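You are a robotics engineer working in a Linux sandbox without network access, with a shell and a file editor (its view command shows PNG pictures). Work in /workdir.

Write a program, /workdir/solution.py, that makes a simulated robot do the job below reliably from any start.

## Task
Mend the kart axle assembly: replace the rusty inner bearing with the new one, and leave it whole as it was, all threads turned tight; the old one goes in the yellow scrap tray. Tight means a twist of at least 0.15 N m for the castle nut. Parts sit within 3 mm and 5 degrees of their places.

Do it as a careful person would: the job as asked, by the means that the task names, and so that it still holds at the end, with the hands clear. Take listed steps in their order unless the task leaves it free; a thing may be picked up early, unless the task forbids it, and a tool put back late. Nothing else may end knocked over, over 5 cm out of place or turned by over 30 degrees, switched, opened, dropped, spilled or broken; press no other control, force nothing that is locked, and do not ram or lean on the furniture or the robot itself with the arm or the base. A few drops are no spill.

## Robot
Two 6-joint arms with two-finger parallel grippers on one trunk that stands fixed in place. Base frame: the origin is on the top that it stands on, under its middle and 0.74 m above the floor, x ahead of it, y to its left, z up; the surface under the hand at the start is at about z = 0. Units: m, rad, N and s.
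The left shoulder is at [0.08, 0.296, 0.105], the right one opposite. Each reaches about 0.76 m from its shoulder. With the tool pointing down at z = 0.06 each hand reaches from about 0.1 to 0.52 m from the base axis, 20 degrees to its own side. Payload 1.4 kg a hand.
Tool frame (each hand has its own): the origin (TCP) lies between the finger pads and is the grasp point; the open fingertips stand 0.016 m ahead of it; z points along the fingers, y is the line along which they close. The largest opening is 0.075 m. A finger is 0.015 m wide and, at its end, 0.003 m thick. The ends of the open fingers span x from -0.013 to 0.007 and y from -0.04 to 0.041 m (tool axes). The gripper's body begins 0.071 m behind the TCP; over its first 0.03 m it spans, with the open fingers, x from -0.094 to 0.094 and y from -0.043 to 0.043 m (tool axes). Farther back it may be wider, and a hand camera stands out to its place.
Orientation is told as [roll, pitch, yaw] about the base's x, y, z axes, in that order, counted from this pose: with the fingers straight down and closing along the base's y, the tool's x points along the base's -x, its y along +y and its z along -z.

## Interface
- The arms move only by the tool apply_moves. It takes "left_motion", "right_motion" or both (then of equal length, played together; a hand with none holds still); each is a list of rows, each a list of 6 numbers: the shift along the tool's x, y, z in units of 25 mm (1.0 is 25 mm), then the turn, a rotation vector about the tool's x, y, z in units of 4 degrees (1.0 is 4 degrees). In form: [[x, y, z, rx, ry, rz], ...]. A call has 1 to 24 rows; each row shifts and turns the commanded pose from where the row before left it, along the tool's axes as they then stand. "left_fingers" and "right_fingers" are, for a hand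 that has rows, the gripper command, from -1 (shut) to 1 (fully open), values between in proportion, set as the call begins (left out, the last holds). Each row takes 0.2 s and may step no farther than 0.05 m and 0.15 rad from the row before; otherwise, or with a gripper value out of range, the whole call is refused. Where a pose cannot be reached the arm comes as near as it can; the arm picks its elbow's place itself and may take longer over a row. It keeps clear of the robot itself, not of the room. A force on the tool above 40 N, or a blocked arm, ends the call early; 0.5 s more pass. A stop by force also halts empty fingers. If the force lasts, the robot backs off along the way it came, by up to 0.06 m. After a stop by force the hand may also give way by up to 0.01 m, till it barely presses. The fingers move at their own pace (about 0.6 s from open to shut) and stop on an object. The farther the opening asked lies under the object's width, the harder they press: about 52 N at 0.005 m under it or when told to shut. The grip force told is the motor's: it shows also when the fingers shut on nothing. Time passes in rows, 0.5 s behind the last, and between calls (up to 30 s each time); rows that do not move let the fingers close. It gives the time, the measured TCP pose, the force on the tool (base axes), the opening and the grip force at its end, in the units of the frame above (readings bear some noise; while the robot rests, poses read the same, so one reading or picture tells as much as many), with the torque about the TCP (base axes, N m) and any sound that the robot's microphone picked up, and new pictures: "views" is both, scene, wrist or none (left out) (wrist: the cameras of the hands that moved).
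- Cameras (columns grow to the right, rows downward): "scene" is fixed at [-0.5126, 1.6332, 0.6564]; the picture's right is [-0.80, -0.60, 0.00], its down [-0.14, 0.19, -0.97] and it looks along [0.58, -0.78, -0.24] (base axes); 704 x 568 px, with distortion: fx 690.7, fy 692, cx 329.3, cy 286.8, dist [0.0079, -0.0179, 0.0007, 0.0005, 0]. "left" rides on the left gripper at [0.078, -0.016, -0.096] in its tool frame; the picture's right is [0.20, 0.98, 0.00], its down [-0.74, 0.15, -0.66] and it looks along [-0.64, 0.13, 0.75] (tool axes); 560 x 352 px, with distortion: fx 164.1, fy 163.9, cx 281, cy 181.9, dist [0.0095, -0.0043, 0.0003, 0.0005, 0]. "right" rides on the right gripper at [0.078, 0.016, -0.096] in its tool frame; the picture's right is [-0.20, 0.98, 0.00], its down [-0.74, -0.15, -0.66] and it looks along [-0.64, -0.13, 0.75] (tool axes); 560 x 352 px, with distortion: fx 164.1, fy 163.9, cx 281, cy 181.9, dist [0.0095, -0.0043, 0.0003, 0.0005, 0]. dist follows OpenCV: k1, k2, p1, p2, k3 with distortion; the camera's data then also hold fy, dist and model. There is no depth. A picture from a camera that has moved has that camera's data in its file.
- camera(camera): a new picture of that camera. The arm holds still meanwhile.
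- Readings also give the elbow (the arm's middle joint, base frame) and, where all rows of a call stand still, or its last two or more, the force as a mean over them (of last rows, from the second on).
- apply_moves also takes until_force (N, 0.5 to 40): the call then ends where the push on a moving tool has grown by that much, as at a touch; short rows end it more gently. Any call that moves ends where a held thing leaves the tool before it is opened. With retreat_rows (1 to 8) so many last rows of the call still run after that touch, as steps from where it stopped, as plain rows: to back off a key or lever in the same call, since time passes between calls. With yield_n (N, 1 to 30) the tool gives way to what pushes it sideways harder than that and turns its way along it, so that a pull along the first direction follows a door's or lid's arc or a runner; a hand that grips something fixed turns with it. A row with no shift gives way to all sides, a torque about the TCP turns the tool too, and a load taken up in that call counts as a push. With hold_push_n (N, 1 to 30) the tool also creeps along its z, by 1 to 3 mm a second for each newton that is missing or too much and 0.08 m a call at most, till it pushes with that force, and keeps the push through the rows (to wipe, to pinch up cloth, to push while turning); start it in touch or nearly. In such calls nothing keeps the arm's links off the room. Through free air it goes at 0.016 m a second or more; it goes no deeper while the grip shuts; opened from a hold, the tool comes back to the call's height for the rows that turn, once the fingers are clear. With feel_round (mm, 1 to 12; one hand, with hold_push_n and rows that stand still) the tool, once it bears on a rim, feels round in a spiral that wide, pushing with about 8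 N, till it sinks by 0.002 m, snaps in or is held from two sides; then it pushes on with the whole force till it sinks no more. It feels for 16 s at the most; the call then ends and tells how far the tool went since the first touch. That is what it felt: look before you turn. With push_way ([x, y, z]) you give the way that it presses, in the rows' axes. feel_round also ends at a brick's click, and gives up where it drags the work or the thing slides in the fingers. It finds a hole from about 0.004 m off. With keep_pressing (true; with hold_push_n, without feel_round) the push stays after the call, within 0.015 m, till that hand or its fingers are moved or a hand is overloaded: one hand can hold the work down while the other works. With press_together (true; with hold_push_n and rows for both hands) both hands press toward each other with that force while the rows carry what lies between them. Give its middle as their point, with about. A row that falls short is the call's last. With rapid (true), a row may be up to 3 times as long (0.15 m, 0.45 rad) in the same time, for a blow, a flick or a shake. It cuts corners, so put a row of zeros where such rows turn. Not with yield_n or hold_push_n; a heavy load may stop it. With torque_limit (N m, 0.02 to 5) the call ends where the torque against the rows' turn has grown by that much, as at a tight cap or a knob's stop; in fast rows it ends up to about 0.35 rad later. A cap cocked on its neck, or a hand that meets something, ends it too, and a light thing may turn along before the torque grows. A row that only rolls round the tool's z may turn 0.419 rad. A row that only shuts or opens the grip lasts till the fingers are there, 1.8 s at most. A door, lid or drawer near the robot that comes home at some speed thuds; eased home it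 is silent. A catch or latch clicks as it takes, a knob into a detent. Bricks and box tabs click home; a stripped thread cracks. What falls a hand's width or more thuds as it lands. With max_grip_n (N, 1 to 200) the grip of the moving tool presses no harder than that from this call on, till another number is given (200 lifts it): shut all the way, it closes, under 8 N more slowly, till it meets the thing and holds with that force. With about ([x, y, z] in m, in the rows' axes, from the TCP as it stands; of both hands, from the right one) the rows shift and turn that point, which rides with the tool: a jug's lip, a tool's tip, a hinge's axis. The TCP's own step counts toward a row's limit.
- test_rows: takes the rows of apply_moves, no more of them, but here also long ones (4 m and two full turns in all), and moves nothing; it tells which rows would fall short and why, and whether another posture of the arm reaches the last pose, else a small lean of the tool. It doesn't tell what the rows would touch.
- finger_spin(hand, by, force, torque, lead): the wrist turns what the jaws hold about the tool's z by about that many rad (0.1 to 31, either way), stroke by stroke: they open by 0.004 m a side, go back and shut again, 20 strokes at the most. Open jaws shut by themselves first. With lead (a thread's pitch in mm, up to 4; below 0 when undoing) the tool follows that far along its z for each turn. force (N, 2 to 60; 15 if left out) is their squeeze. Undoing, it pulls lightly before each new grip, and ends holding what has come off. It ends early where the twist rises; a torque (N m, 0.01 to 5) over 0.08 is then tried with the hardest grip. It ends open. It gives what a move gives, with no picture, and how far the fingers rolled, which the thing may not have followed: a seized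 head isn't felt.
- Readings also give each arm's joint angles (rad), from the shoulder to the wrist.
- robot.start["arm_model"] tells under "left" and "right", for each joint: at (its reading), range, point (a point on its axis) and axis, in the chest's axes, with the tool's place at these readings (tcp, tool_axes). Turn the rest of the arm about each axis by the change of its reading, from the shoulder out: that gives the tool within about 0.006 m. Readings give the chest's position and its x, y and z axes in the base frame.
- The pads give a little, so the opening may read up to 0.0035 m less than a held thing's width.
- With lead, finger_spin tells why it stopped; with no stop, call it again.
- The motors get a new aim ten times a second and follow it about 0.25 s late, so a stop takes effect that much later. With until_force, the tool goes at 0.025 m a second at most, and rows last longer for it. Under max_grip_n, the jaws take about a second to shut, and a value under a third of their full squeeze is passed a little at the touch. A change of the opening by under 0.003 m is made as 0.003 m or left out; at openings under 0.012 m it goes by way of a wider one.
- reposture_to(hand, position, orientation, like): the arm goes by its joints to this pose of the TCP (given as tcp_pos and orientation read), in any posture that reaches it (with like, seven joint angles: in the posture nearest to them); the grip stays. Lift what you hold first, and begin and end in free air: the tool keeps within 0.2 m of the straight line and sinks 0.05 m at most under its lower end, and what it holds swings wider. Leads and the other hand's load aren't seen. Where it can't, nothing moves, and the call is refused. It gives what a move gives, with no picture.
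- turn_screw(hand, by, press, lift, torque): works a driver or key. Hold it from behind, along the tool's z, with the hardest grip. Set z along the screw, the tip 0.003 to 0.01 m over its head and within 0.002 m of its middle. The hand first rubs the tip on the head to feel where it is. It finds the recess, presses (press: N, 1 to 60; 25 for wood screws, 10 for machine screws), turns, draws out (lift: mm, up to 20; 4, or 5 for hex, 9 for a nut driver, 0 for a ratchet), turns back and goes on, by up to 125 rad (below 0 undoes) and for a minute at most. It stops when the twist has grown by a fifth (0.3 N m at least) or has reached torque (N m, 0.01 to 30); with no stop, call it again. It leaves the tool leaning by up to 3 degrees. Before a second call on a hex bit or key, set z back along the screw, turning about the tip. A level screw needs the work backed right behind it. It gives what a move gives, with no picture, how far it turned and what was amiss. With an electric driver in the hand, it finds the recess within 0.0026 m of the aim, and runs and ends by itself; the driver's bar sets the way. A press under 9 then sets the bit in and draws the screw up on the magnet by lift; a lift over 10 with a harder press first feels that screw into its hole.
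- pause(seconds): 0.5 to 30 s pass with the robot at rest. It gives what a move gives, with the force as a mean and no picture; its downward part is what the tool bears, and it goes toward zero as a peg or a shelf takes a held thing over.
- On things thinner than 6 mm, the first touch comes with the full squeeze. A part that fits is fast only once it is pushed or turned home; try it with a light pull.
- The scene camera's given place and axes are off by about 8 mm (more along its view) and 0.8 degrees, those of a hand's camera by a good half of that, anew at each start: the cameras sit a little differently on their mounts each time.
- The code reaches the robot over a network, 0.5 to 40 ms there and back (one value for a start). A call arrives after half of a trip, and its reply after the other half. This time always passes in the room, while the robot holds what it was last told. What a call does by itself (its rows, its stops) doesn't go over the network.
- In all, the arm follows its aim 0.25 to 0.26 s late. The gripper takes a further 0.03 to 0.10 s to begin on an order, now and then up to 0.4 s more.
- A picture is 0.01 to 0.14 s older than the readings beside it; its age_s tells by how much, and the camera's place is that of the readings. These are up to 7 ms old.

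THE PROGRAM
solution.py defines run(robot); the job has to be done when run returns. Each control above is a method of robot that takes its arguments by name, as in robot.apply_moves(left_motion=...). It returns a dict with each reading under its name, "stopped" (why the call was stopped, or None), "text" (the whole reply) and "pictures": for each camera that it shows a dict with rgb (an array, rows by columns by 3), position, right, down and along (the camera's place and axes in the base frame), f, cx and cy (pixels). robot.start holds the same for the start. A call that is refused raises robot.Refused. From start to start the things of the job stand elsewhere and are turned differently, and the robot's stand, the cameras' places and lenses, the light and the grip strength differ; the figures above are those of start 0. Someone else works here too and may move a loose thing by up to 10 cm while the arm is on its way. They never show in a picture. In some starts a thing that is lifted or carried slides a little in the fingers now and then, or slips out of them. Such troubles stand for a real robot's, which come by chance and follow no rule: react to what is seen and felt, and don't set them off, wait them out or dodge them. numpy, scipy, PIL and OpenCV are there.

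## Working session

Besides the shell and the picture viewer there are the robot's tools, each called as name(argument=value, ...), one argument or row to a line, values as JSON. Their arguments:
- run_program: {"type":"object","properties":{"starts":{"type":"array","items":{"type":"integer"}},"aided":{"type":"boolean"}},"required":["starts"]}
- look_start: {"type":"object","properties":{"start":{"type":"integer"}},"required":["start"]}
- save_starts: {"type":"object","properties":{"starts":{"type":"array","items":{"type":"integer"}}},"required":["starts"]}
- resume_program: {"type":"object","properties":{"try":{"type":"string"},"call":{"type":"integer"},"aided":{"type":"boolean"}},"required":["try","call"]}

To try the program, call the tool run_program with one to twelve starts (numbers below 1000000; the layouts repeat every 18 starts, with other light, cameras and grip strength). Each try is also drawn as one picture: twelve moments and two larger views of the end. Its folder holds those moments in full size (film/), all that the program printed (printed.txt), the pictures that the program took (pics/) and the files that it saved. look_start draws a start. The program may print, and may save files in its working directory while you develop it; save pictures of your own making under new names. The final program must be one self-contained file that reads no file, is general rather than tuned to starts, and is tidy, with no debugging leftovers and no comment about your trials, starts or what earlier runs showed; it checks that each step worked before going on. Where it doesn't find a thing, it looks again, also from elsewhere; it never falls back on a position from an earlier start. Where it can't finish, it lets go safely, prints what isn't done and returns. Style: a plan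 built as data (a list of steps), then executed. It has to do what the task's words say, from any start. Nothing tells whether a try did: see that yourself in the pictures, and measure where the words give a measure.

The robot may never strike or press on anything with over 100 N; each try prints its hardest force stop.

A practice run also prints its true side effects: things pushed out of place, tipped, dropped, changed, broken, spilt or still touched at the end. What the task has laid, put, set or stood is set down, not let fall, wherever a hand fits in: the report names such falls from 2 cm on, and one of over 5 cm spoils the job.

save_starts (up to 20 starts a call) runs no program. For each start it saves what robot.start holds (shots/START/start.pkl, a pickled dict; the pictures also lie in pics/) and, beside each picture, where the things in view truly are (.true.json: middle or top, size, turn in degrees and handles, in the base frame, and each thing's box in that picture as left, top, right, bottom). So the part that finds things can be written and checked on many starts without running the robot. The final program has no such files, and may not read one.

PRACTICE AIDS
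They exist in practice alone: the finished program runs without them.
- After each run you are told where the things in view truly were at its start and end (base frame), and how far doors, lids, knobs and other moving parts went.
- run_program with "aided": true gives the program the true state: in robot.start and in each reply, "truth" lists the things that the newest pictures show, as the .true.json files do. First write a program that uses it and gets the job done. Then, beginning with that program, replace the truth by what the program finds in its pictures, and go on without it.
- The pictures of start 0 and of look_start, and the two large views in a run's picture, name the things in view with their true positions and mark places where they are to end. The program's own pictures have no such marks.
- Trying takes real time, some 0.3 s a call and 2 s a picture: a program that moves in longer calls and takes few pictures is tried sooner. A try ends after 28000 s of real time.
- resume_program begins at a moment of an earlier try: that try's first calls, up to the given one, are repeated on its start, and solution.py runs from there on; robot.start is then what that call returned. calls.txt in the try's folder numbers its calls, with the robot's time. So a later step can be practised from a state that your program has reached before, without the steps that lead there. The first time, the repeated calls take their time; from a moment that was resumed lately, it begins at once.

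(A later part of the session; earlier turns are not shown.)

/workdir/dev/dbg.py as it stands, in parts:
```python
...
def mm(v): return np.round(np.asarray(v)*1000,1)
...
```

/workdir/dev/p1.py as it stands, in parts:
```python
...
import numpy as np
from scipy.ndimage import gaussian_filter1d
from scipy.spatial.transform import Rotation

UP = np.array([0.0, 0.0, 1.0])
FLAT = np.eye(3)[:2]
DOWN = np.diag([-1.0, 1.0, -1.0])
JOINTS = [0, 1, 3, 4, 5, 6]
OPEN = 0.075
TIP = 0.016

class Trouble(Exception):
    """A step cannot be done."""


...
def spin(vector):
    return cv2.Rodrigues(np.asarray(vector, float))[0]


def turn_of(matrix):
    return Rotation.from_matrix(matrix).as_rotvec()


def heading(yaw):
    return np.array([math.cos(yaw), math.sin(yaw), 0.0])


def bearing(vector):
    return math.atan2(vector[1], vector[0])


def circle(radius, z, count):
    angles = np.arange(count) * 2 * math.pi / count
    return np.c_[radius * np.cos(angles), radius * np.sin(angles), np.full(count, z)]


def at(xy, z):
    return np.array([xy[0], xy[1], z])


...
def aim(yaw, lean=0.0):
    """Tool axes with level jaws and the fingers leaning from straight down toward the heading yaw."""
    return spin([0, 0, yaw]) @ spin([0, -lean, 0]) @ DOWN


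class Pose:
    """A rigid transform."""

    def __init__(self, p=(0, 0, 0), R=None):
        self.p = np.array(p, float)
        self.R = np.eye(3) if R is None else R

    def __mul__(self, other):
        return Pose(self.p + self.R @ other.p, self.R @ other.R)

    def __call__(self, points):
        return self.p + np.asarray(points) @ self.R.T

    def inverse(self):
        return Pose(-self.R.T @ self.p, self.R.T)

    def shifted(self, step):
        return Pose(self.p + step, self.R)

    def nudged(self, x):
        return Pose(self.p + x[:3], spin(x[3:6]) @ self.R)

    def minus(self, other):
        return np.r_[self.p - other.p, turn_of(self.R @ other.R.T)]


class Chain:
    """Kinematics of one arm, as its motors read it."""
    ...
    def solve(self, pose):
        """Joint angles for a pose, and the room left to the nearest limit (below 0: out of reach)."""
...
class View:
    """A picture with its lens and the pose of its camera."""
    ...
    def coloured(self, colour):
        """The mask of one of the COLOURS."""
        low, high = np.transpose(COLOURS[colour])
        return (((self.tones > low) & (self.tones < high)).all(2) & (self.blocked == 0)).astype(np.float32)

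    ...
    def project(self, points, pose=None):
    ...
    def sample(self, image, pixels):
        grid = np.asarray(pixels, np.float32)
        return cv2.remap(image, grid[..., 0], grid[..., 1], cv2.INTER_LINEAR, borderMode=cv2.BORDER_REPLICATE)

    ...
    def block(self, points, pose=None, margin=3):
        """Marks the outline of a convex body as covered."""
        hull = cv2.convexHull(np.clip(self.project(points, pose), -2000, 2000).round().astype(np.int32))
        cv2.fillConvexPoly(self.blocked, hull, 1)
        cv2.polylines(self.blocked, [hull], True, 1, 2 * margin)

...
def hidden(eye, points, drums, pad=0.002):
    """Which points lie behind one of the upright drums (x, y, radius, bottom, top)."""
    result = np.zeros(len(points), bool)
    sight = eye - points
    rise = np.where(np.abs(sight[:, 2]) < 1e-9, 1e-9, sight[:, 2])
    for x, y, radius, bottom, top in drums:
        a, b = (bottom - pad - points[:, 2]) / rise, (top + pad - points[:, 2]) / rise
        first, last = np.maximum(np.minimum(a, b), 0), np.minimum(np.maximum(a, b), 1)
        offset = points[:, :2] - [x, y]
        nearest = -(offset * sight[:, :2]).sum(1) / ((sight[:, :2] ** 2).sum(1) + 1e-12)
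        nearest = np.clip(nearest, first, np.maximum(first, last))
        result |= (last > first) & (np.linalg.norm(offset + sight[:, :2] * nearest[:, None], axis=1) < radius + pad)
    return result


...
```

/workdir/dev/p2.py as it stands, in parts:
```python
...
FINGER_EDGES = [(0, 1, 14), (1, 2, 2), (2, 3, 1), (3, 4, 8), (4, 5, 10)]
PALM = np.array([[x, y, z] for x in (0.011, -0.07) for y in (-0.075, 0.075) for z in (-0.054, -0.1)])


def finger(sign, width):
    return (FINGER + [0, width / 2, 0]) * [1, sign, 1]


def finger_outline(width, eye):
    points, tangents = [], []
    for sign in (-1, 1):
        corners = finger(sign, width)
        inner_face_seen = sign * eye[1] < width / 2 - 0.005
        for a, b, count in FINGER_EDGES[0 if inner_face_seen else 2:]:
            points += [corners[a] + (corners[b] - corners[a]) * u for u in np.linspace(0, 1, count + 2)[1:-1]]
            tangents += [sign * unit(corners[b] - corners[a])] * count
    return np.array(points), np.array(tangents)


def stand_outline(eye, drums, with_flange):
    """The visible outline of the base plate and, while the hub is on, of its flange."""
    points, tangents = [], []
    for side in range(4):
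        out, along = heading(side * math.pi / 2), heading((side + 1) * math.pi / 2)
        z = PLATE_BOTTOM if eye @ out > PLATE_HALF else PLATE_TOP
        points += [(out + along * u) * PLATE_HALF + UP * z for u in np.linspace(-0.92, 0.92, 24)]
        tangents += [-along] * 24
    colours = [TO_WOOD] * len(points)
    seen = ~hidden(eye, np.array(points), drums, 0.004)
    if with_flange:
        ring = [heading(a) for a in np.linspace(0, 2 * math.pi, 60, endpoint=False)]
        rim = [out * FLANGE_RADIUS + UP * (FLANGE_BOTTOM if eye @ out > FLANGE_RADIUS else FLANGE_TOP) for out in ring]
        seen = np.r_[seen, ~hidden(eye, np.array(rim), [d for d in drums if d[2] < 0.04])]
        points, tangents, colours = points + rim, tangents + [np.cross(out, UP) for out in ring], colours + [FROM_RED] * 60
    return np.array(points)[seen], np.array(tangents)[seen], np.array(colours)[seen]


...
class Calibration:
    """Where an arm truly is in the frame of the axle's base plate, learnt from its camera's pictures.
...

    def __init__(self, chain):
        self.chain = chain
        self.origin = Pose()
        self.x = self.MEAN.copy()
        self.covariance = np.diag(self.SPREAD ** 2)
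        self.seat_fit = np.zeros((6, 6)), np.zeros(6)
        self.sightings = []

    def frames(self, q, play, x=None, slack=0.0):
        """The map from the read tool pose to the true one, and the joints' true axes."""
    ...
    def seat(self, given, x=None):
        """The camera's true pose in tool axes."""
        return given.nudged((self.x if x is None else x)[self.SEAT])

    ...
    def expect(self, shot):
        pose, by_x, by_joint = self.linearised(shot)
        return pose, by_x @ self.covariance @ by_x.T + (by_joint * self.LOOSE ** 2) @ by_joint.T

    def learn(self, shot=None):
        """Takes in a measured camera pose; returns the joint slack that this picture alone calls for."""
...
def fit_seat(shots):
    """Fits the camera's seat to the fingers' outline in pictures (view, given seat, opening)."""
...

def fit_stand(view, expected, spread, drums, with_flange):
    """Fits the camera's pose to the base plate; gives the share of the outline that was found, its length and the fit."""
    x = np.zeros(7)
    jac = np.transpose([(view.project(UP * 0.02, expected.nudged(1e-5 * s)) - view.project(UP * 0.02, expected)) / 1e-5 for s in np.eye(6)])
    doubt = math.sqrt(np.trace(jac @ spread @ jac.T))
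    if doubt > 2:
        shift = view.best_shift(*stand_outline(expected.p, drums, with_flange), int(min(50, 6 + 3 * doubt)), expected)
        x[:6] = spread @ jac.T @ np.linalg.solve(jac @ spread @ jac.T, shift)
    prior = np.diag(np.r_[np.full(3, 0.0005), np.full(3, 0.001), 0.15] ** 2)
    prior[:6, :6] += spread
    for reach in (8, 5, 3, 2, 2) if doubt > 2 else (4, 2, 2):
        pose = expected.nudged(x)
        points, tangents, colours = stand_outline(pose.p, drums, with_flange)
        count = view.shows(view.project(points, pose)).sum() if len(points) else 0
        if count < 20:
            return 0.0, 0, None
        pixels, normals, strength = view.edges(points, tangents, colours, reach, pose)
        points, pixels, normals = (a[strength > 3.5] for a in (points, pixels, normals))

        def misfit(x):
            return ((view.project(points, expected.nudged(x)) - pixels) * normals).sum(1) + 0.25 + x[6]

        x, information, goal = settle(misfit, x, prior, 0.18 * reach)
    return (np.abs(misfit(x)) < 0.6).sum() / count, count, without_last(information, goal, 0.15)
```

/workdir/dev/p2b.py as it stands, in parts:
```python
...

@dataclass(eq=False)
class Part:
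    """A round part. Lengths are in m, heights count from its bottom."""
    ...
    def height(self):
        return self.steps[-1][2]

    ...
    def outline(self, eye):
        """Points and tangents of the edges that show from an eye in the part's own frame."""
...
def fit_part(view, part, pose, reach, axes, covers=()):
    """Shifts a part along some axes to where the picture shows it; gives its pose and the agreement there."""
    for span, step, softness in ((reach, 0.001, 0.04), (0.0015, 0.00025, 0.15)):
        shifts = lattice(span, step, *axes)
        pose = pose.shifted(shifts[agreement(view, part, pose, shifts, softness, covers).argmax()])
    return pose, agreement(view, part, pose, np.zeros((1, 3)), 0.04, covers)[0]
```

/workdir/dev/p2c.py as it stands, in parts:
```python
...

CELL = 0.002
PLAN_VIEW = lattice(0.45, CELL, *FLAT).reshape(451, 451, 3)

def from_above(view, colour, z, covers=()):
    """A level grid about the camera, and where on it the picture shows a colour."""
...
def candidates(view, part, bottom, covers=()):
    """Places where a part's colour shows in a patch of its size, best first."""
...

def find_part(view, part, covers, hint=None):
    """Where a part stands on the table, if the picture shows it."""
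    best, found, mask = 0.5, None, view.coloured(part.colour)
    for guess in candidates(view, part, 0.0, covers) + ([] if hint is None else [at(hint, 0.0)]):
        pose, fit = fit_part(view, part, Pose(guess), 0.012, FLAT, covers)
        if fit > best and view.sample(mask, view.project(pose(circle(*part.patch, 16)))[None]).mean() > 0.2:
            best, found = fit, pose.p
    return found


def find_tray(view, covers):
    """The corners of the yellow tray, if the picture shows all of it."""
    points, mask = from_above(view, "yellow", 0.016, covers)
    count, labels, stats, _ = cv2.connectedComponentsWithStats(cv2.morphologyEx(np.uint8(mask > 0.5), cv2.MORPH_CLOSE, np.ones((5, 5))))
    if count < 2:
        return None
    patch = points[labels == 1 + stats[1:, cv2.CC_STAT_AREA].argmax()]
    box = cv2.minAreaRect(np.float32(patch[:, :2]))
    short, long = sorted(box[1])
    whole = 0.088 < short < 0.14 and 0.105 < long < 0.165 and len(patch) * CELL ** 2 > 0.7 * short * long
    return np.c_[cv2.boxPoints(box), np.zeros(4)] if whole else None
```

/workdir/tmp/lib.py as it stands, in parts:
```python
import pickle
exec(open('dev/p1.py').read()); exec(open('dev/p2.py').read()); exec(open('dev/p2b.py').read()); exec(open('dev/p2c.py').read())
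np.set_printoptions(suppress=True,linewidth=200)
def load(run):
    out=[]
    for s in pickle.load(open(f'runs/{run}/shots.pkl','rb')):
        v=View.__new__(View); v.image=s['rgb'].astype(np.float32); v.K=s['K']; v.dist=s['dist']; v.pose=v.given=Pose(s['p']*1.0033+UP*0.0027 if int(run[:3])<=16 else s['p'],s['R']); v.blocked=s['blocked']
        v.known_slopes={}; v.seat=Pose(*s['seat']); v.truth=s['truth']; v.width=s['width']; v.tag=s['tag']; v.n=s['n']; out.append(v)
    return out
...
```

```bash
cd /workdir; cp dev/p3.py dev/p3_old.py; python3 - <<'E'
s=open('dev/p1.py').read()
s=s.replace('''class Trouble(Exception):
    """A step cannot be done."""
''','''class Mishap(Exception):
    """A step went wrong."""
''')
s=s.replace("UP = np.array([0.0, 0.0, 1.0])\n","ORIGIN = np.zeros(3)\nUP = np.array([0.0, 0.0, 1.0])\n")
s=s.replace("from scipy.ndimage import gaussian_filter1d","from scipy.ndimage import gaussian_filter1d, maximum_filter1d")
s=s.replace('''class Pose:
    """A rigid transform."""''','''def overlap(points, drums, margin):
    """How far points have to rise to clear upright drums (x, y, radius, bottom, top)."""
    drums = np.array(drums)
    near = np.linalg.norm(points[:, None, :2] - drums[:, :2], axis=2) < drums[:, 2] + margin
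    return max(0.0, np.max(near * (drums[:, 4] + margin - points[:, 2:])))


class Pose:
    """A rigid transform."""''')
s=s.replace('"""Which points lie behind one of the upright drums (x, y, radius, bottom, top)."""','"""Which points lie behind one of the drums."""')
open('dev/p1.py','w').write(s)

s=open('dev/p2.py').read()
s=s.replace('''def stand_outline(eye, drums, with_flange):
    """The visible outline of the base plate and, while the hub is on, of its flange."""''','''def stand_outline(eye, turn, drums, with_flange):
    """The visible outline of the base plate and, while the hub is on, of its flange."""''')
s=s.replace("out, along = heading(side * math.pi / 2), heading((side + 1) * math.pi / 2)","out, along = heading(turn + side * math.pi / 2), heading(turn + (side + 1) * math.pi / 2)")
s=s.replace('''def fit_stand(view, expected, spread, drums, with_flange):
    """Fits the camera's pose to the base plate; gives the share of the outline that was found, its length and the fit."""''','''def fit_stand(view, expected, spread, outline):
    """Fits the camera's pose to the base plate; gives the share of the outline that was found, and the fit."""''')
s=s.replace("stand_outline(expected.p, drums, with_flange)","outline(expected.p)").replace("stand_outline(pose.p, drums, with_flange)","outline(pose.p)")
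s=s.replace("return 0.0, 0, None","return 0.0, None").replace("/ count, count, without_last","/ count, without_last")
s=s.replace('''    if doubt > 2:
        shift''','''    if doubt > 2 and len(outline(expected.p)[0]):
        shift''')
s=s.replace('''PALM = np.array([[x, y, z] for x in (0.011, -0.07) for y in (-0.075, 0.075) for z in (-0.054, -0.1)])
''','''PALM = np.mgrid[-0.07:0.011:5j, -0.075:0.075:9j, -0.1:-0.054:2j].reshape(3, -1).T
BODY = np.mgrid[-0.094:0.094:11j, -0.043:0.043:6j, -0.1:-0.071:2j].reshape(3, -1).T
CAMERA = np.mgrid[0.06:0.1:3j, -0.04:0.04:5j, -0.13:-0.085:3j].reshape(3, -1).T
''')
s=s.replace('''def finger_outline(width, eye):''','''def grasp(point, tips, yaw, lean):
    """The tool's pose with its pads over a point and the fingertips at a height."""
    rise = TIP * math.cos(lean) + 0.0065 * math.sin(lean)
    return Pose(at(point, tips + rise) - heading(yaw) * (0.013 * math.sin(lean) - 0.002), aim(yaw, lean))


def hand_points(pose, width):
    """Points all over the gripper."""
    edges = [np.linspace(*finger(sign, width)[[a, b]], 7) for sign in (-1, 1) for a, b in ((0, 1), (2, 6), (3, 5))]
    return pose(np.vstack(edges + [PALM, BODY, CAMERA]))


def finger_outline(width, eye):''')
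open('dev/p2.py','w').write(s)

s=open('dev/p2c.py').read()
a=s.index("def find_part")
s=s[:a]+'''def find_part(view, part, covers, hint=None):
    """Where a part stands on the table, if the picture shows it; places near the hint count for more."""
    best, found, mask = 0.5, None, view.coloured(part.colour)
    for guess in candidates(view, part, 0.0, covers) + ([] if hint is None else [hint]):
        pose, score = fit_part(view, part, Pose(guess), 0.012, FLAT, covers)
        if hint is not None:
            score += 0.1 - np.linalg.norm(pose.p - hint)
        if score > best and view.sample(mask, view.project(pose(circle(*part.patch, 16)))[None]).mean() > 0.2:
            best, found = score, pose.p
    return found


def find_tray(view, covers):
    """The share of the yellow tray that the picture shows, and the corners of that piece."""
    points, mask = from_above(view, "yellow", 0.016, covers)
    mask = np.uint8((mask > 0.5) & (np.linalg.norm(points, axis=2) < 0.45))
    count, labels, stats, _ = cv2.connectedComponentsWithStats(cv2.morphologyEx(mask, cv2.MORPH_CLOSE, np.ones((5, 5))))
    if count < 2:
        return 0.0, None
    patch = points[labels == 1 + stats[1:, cv2.CC_STAT_AREA].argmax()]
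    corners = cv2.boxPoints(cv2.minAreaRect(np.float32(patch[:, :2])))
    return len(patch) * CELL ** 2 / TRAY_AREA, np.c_[corners, np.zeros(4)]
'''
s=s.replace("CELL = 0.002\n","TRAY_AREA, TRAY_FLOOR, TRAY_TOP = 0.012, 0.004, 0.028\nCELL = 0.002\n")
open('dev/p2c.py','w').write(s)
E
cat > dev/p3.py <<'E'


# ---------------------------------------------------------------- one hand

@dataclass
class Load:
    """A part between the fingers."""

    part: Part
    offset: np.ndarray  # of the middle of its bottom, in tool axes
    lean: float

    def tool(self, point, yaw):
        """The tool's pose that stands the part upright on a point."""
        axes = aim(yaw, self.lean)
        return Pose(point - axes @ self.offset, axes)

    def points(self, pose):
        rings = [circle(radius, z, 20) for radius in (self.part.radius, self.part.radius / 2) for z in (0.0, self.part.height)]
        return pose(self.offset) + np.vstack(rings)


class Hand:
    """Moves one arm to true poses in the frame of the axle's base plate."""

    def __init__(self, robot, side):
        self.robot, self.side, self.reply = robot, side, robot.start
        self.inward = 1 if side == "right" else -1
        self.chain = Chain(robot.start, side)
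        self.q = np.array(self.reading("joint angles"))[JOINTS]
        self.command, self.bias = self.read_pose(), np.zeros(6)
        self.given_seat = self.command.inverse() * View(robot.start["pictures"][side]).given
        self.load = None
        self.forget(ORIGIN)

    def forget(self, origin):
        """Begins the calibration anew, with the robot's origin about at this place."""
        self.calibration = Calibration(self.chain, origin)
        self.play, self.slack = 0.0, np.zeros(6)
        self.seat_known = self.calibrated = False

    # Where it is and where it can go

    def reading(self, name):
        return self.reply[f"{self.side}_{name}"]

    @property
    def width(self):
        return self.reading("gripper_width")

    def read_pose(self):
        return Pose(self.reading("tcp_pos"), Rotation.from_euler("xyz", self.reading("orientation")).as_matrix() @ DOWN)

    def correction(self, q):
        return self.calibration.frames(q, self.play, slack=self.slack)[0]

    def pose(self):
        return self.correction(self.q) * self.read_pose()

    def lag(self):
        """How far the tool is above its command; it presses down with about 0.85 N for each mm."""
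        return self.read_pose().p[2] - self.command.p[2]

    def foot(self):
        return at(self.calibration.frames(self.q, 0.0)[1][0], 0.0)

    def radial(self, point):
        return bearing(point - self.foot())

    def polar(self, pose):
        """A pose as distance and bearing from the arm's foot, height, yaw from that bearing, and lean."""
        yaw, lean = attitude(pose)
        radial = self.radial(pose.p)
        return np.array([math.hypot(*(pose.p - self.foot())[:2]), radial, pose.p[2], math.remainder(yaw - radial, math.tau), lean])

    def posed(self, distance, radial, z, turn, lean):
        return Pose(at(self.foot() + distance * heading(radial), z), aim(radial + turn, lean))

    def as_read(self, pose):
        """What the motors read when the tool truly is at a pose, and the room that the joints then have."""
        q = self.q
        for _ in range(3):
            read = self.correction(q).inverse() * pose
            q, room = self.chain.solve(read)
            if room == -1.0:
                break
        return read, room

    def reaches(self, *poses):
        return all(self.as_read(pose)[1] >= 0.04 for pose in poses)

    def stretched(self, pose):
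        """The pose with as much more lean as the arm needs to reach it."""
        yaw, lean = attitude(pose)
        return next(filter(self.reaches, (Pose(pose.p, aim(yaw, lean + more)) for more in np.arange(0, 0.5, 0.05))), pose)

    def is_allowed(self, *poses):
        """Whether the robot would go through these poses without coming too near itself."""
        reads = [self.command] + [self.as_read(pose)[0] for pose in poses]
        steps = [before.inverse() * after for before, after in zip(reads, reads[1:])]
        rows = [np.r_[step.p / 0.025, np.degrees(turn_of(step.R)) / 4].tolist() for step in steps]
        return "fall short" not in self.robot.test_rows(**{f"{self.side}_motion": rows})["text"]

    def bulk(self, pose, width):
        points = hand_points(pose, width)
        return np.vstack([points, self.load.points(pose)]) if self.load else points

    # Moving

    def call(self, control, **arguments):
        self.reply = {**self.reply, **getattr(self.robot, control)(**arguments)}
        q = np.array(self.reading("joint angles"))[JOINTS]
        self.play = float(np.clip(self.play + (q[0] - self.q[0]) / 0.002, -1, 1))
        self.slack = self.slack * math.exp(-np.abs(q - self.q).max() / 0.3)
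        self.q = q
        return self.reply

    def rows_to(self, goal, step):
        """Rows from the commanded pose to a goal; they lie on the robot's grid of 0.1 mm and 0.01 degrees."""
        start, rows = self.command, []
        whole = turn_of(start.R.T @ goal.R)
        count = max(1, math.ceil(np.linalg.norm(goal.p - start.p) / step), math.ceil(np.linalg.norm(whole) / min(5 * step, 0.147)))
        for share in np.arange(1, count + 1) / count:
            shift = np.round((start.p + share * (goal.p - start.p) - self.command.p) @ self.command.R, 4)
            turn = np.round(np.degrees(turn_of(self.command.R.T @ start.R @ spin(share * whole))), 2)
            self.command = self.command * Pose(shift, spin(np.radians(turn)))
            rows.append(np.r_[shift / 0.025, turn / 4].tolist())
        return rows

    def play_rows(self, rows, opening=None, **options):
        """Runs rows; tells whether they ran to their end."""
        if opening is not None:
            options[f"{self.side}_fingers"] = float(np.clip(2 * opening / OPEN - 1, -1, 1))
        for first in range(0, len(rows), 24):
            reply = self.call("apply_moves", **{f"{self.side}_motion": rows[first:first + 24]}, **options)
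            cut_short = reply["stopped"] or "out of reach" in reply["text"]
            if cut_short:
                self.command = self.read_pose()
            if self.load and self.width < self.load.part.width / 2:
                self.command = self.read_pose()
                raise Mishap(f"the {self.load.part.name} slipped out of the fingers")
            if cut_short:
                return False
        return True

    def move(self, *poses, step=0.03, **options):
        goals = [self.as_read(pose)[0].nudged(self.bias) for pose in poses]
        return self.play_rows([row for goal in goals for row in self.rows_to(goal, step)], **options)

    def trim(self, pose, tolerance=0.0006, tries=8):
        """Works off what friction and sag leave between the tool and the pose that it was sent to."""
        for _ in range(tries):
            error = pose.minus(self.pose())
            if np.linalg.norm(error[:3]) < tolerance and np.linalg.norm(error[3:]) < 15 * tolerance:
                break
            self.bias = np.clip(self.bias + 0.8 * error, -BIAS_LIMIT, BIAS_LIMIT)
            self.move(pose, step=0.01)

    def go(self, pose, tolerance=0.0006, tries=8):
        if not self.move(pose, step=0.01):
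            raise Mishap("the arm was stopped")
        self.trim(pose, tolerance, tries)

    def lower(self, goal, press=0.008, until=None):
        """Sinks to a pose in short legs, or till it presses on something or a sound is heard; gives the height left."""
        left = asked = self.pose().p[2] - goal.p[2]
        while left > 0.0005:
            leg = min(0.006, left + 0.001)
            asked -= leg
            moved = self.move(goal.shifted(UP * asked), step=0.0035)
            error = goal.minus(self.pose())
            sunk, left = left + error[2], -error[2]
            self.bias[:2] = np.clip(self.bias[:2] + 0.5 * error[:2], -0.007, 0.007)
            if not moved or self.heard(until) or (self.lag() > press and sunk < leg / 2):
                self.snapped = self.heard(until)
                self.bias[2] = 0.0
                self.move(goal.shifted(UP * left))
                return left
        self.bias[2] += asked
        return left

    def heard(self, sound):
        return bool(sound) and any("heard" in line and sound in line for line in self.reply["text"].splitlines())

    def rise(self, height, step=0.015):
        self.play_rows(self.rows_to(self.as_read(self.pose().shifted(UP * height))[0].nudged(self.bias), step))

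    def set_fingers(self, opening):
        self.play_rows([[0.0] * 6], opening=opening, max_grip_n=200)

    def take(self, part, point):
        """Shuts the fingers on a part that stands on a point."""
        self.set_fingers(0.0)
        if not -0.002 < self.width - part.width < 0.004:
            self.set_fingers(part.gap)
            raise Mishap(f"the fingers missed the {part.name}")
        self.load = Load(part, self.pose().inverse()(point) * [1, 0, 1], attitude(self.pose())[1])

    def let_go(self):
        gap, self.load = self.load.part.gap, None
        self.set_fingers(gap)

    # Seeing

    def picture(self):
        """A picture with the camera's expected pose, and the hand and its load masked out."""
        view = View(self.call("camera", camera=self.side)["pictures"][self.side])
        view.shot = {"q": self.q, "play": self.play, "seat": self.given_seat, "tool": view.given * self.given_seat.inverse()}
        self.place(view)
        for body in (finger(-1, self.width), finger(1, self.width), PALM):
            view.block(body, self.calibration.seat(self.given_seat))
        if self.load:
            view.block(self.load.points(self.pose()))
        return view

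    def place(self, view):
        view.pose = self.correction(self.q) * view.shot["tool"] * self.calibration.seat(self.given_seat)

    def learn_seat(self):
        """Finds how the camera sits on the hand from the fingers' outline."""
        shots = []
        for opening in (OPEN, 0.025, 0.05):
            self.set_fingers(opening)
            view = self.picture()
            view.blocked[:] = 0
            shots.append((view, self.given_seat, self.width))
        self.set_fingers(OPEN)
        share, fit = fit_seat(shots)
        self.seat_known = share > 0.5
        if self.seat_known:
            self.calibration.seat_fit = fit
            self.calibration.learn()

    def sight(self, view, outline):
        """Corrects the calibration and the view's pose by the base plate; tells whether that was seen."""
        expected, spread = self.calibration.expect(view.shot)
        share, fit = fit_stand(view, expected, spread, outline)
        if share > 0.6:
            self.slack = self.calibration.learn(dict(view.shot, about=expected, information=fit[0], goal=fit[1]))
            self.place(view)
        return share > 0.6
E
python3 - <<'E'
s=open('/workdir/dev/p2.py').read()
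s=s.replace('''    def __init__(self, chain):
        self.chain = chain
        self.origin = Pose()
''','''    def __init__(self, chain, origin):
        self.chain, self.origin = chain, Pose(origin)
''')
open('/workdir/dev/p2.py','w').write(s)
s=open('/workdir/dev/p1.py').read()
s=s.replace('''def overlap(points''','''def attitude(pose):
    """The yaw and the lean of a tool's pose."""
    yaw = math.atan2(-pose.R[0, 1], pose.R[1, 1])
    return yaw, math.atan2(pose.R[:, 2] @ heading(yaw), -pose.R[2, 2])


def overlap(points''')
open('/workdir/dev/p1.py','w').write(s)
s=open('/workdir/dev/p3.py').read()
s=s.replace('''@dataclass
class Load:''','''BIAS_LIMIT = np.array([0.012, 0.012, 0.025, 0.07, 0.07, 0.07])


@dataclass
class Load:''')
open('/workdir/dev/p3.py','w').write(s)
E
grep -n "test_rows" -r dev/e*.py | head -3; grep -rh "fall short\|every row" runs/*/printed.txt | head -8 | cut -c1-400
```

```text
dev/e10.py:7:        return robot.test_rows(right_motion=rows)
{'stopped': None, 'text': "right hand would fall short: row 2, 4 (row 2: the arm would meet the robot's body; short by 0.03 m and 0.0 rad; no clear posture reaches the last pose from here)", 'right hand would fall short': "row 2, 4 (row 2: the arm would meet the robot's body; short by 0.03 m and 0.0 rad; no clear posture reaches the last pose from here)", 'pictures': {}}
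every row is in reach
```

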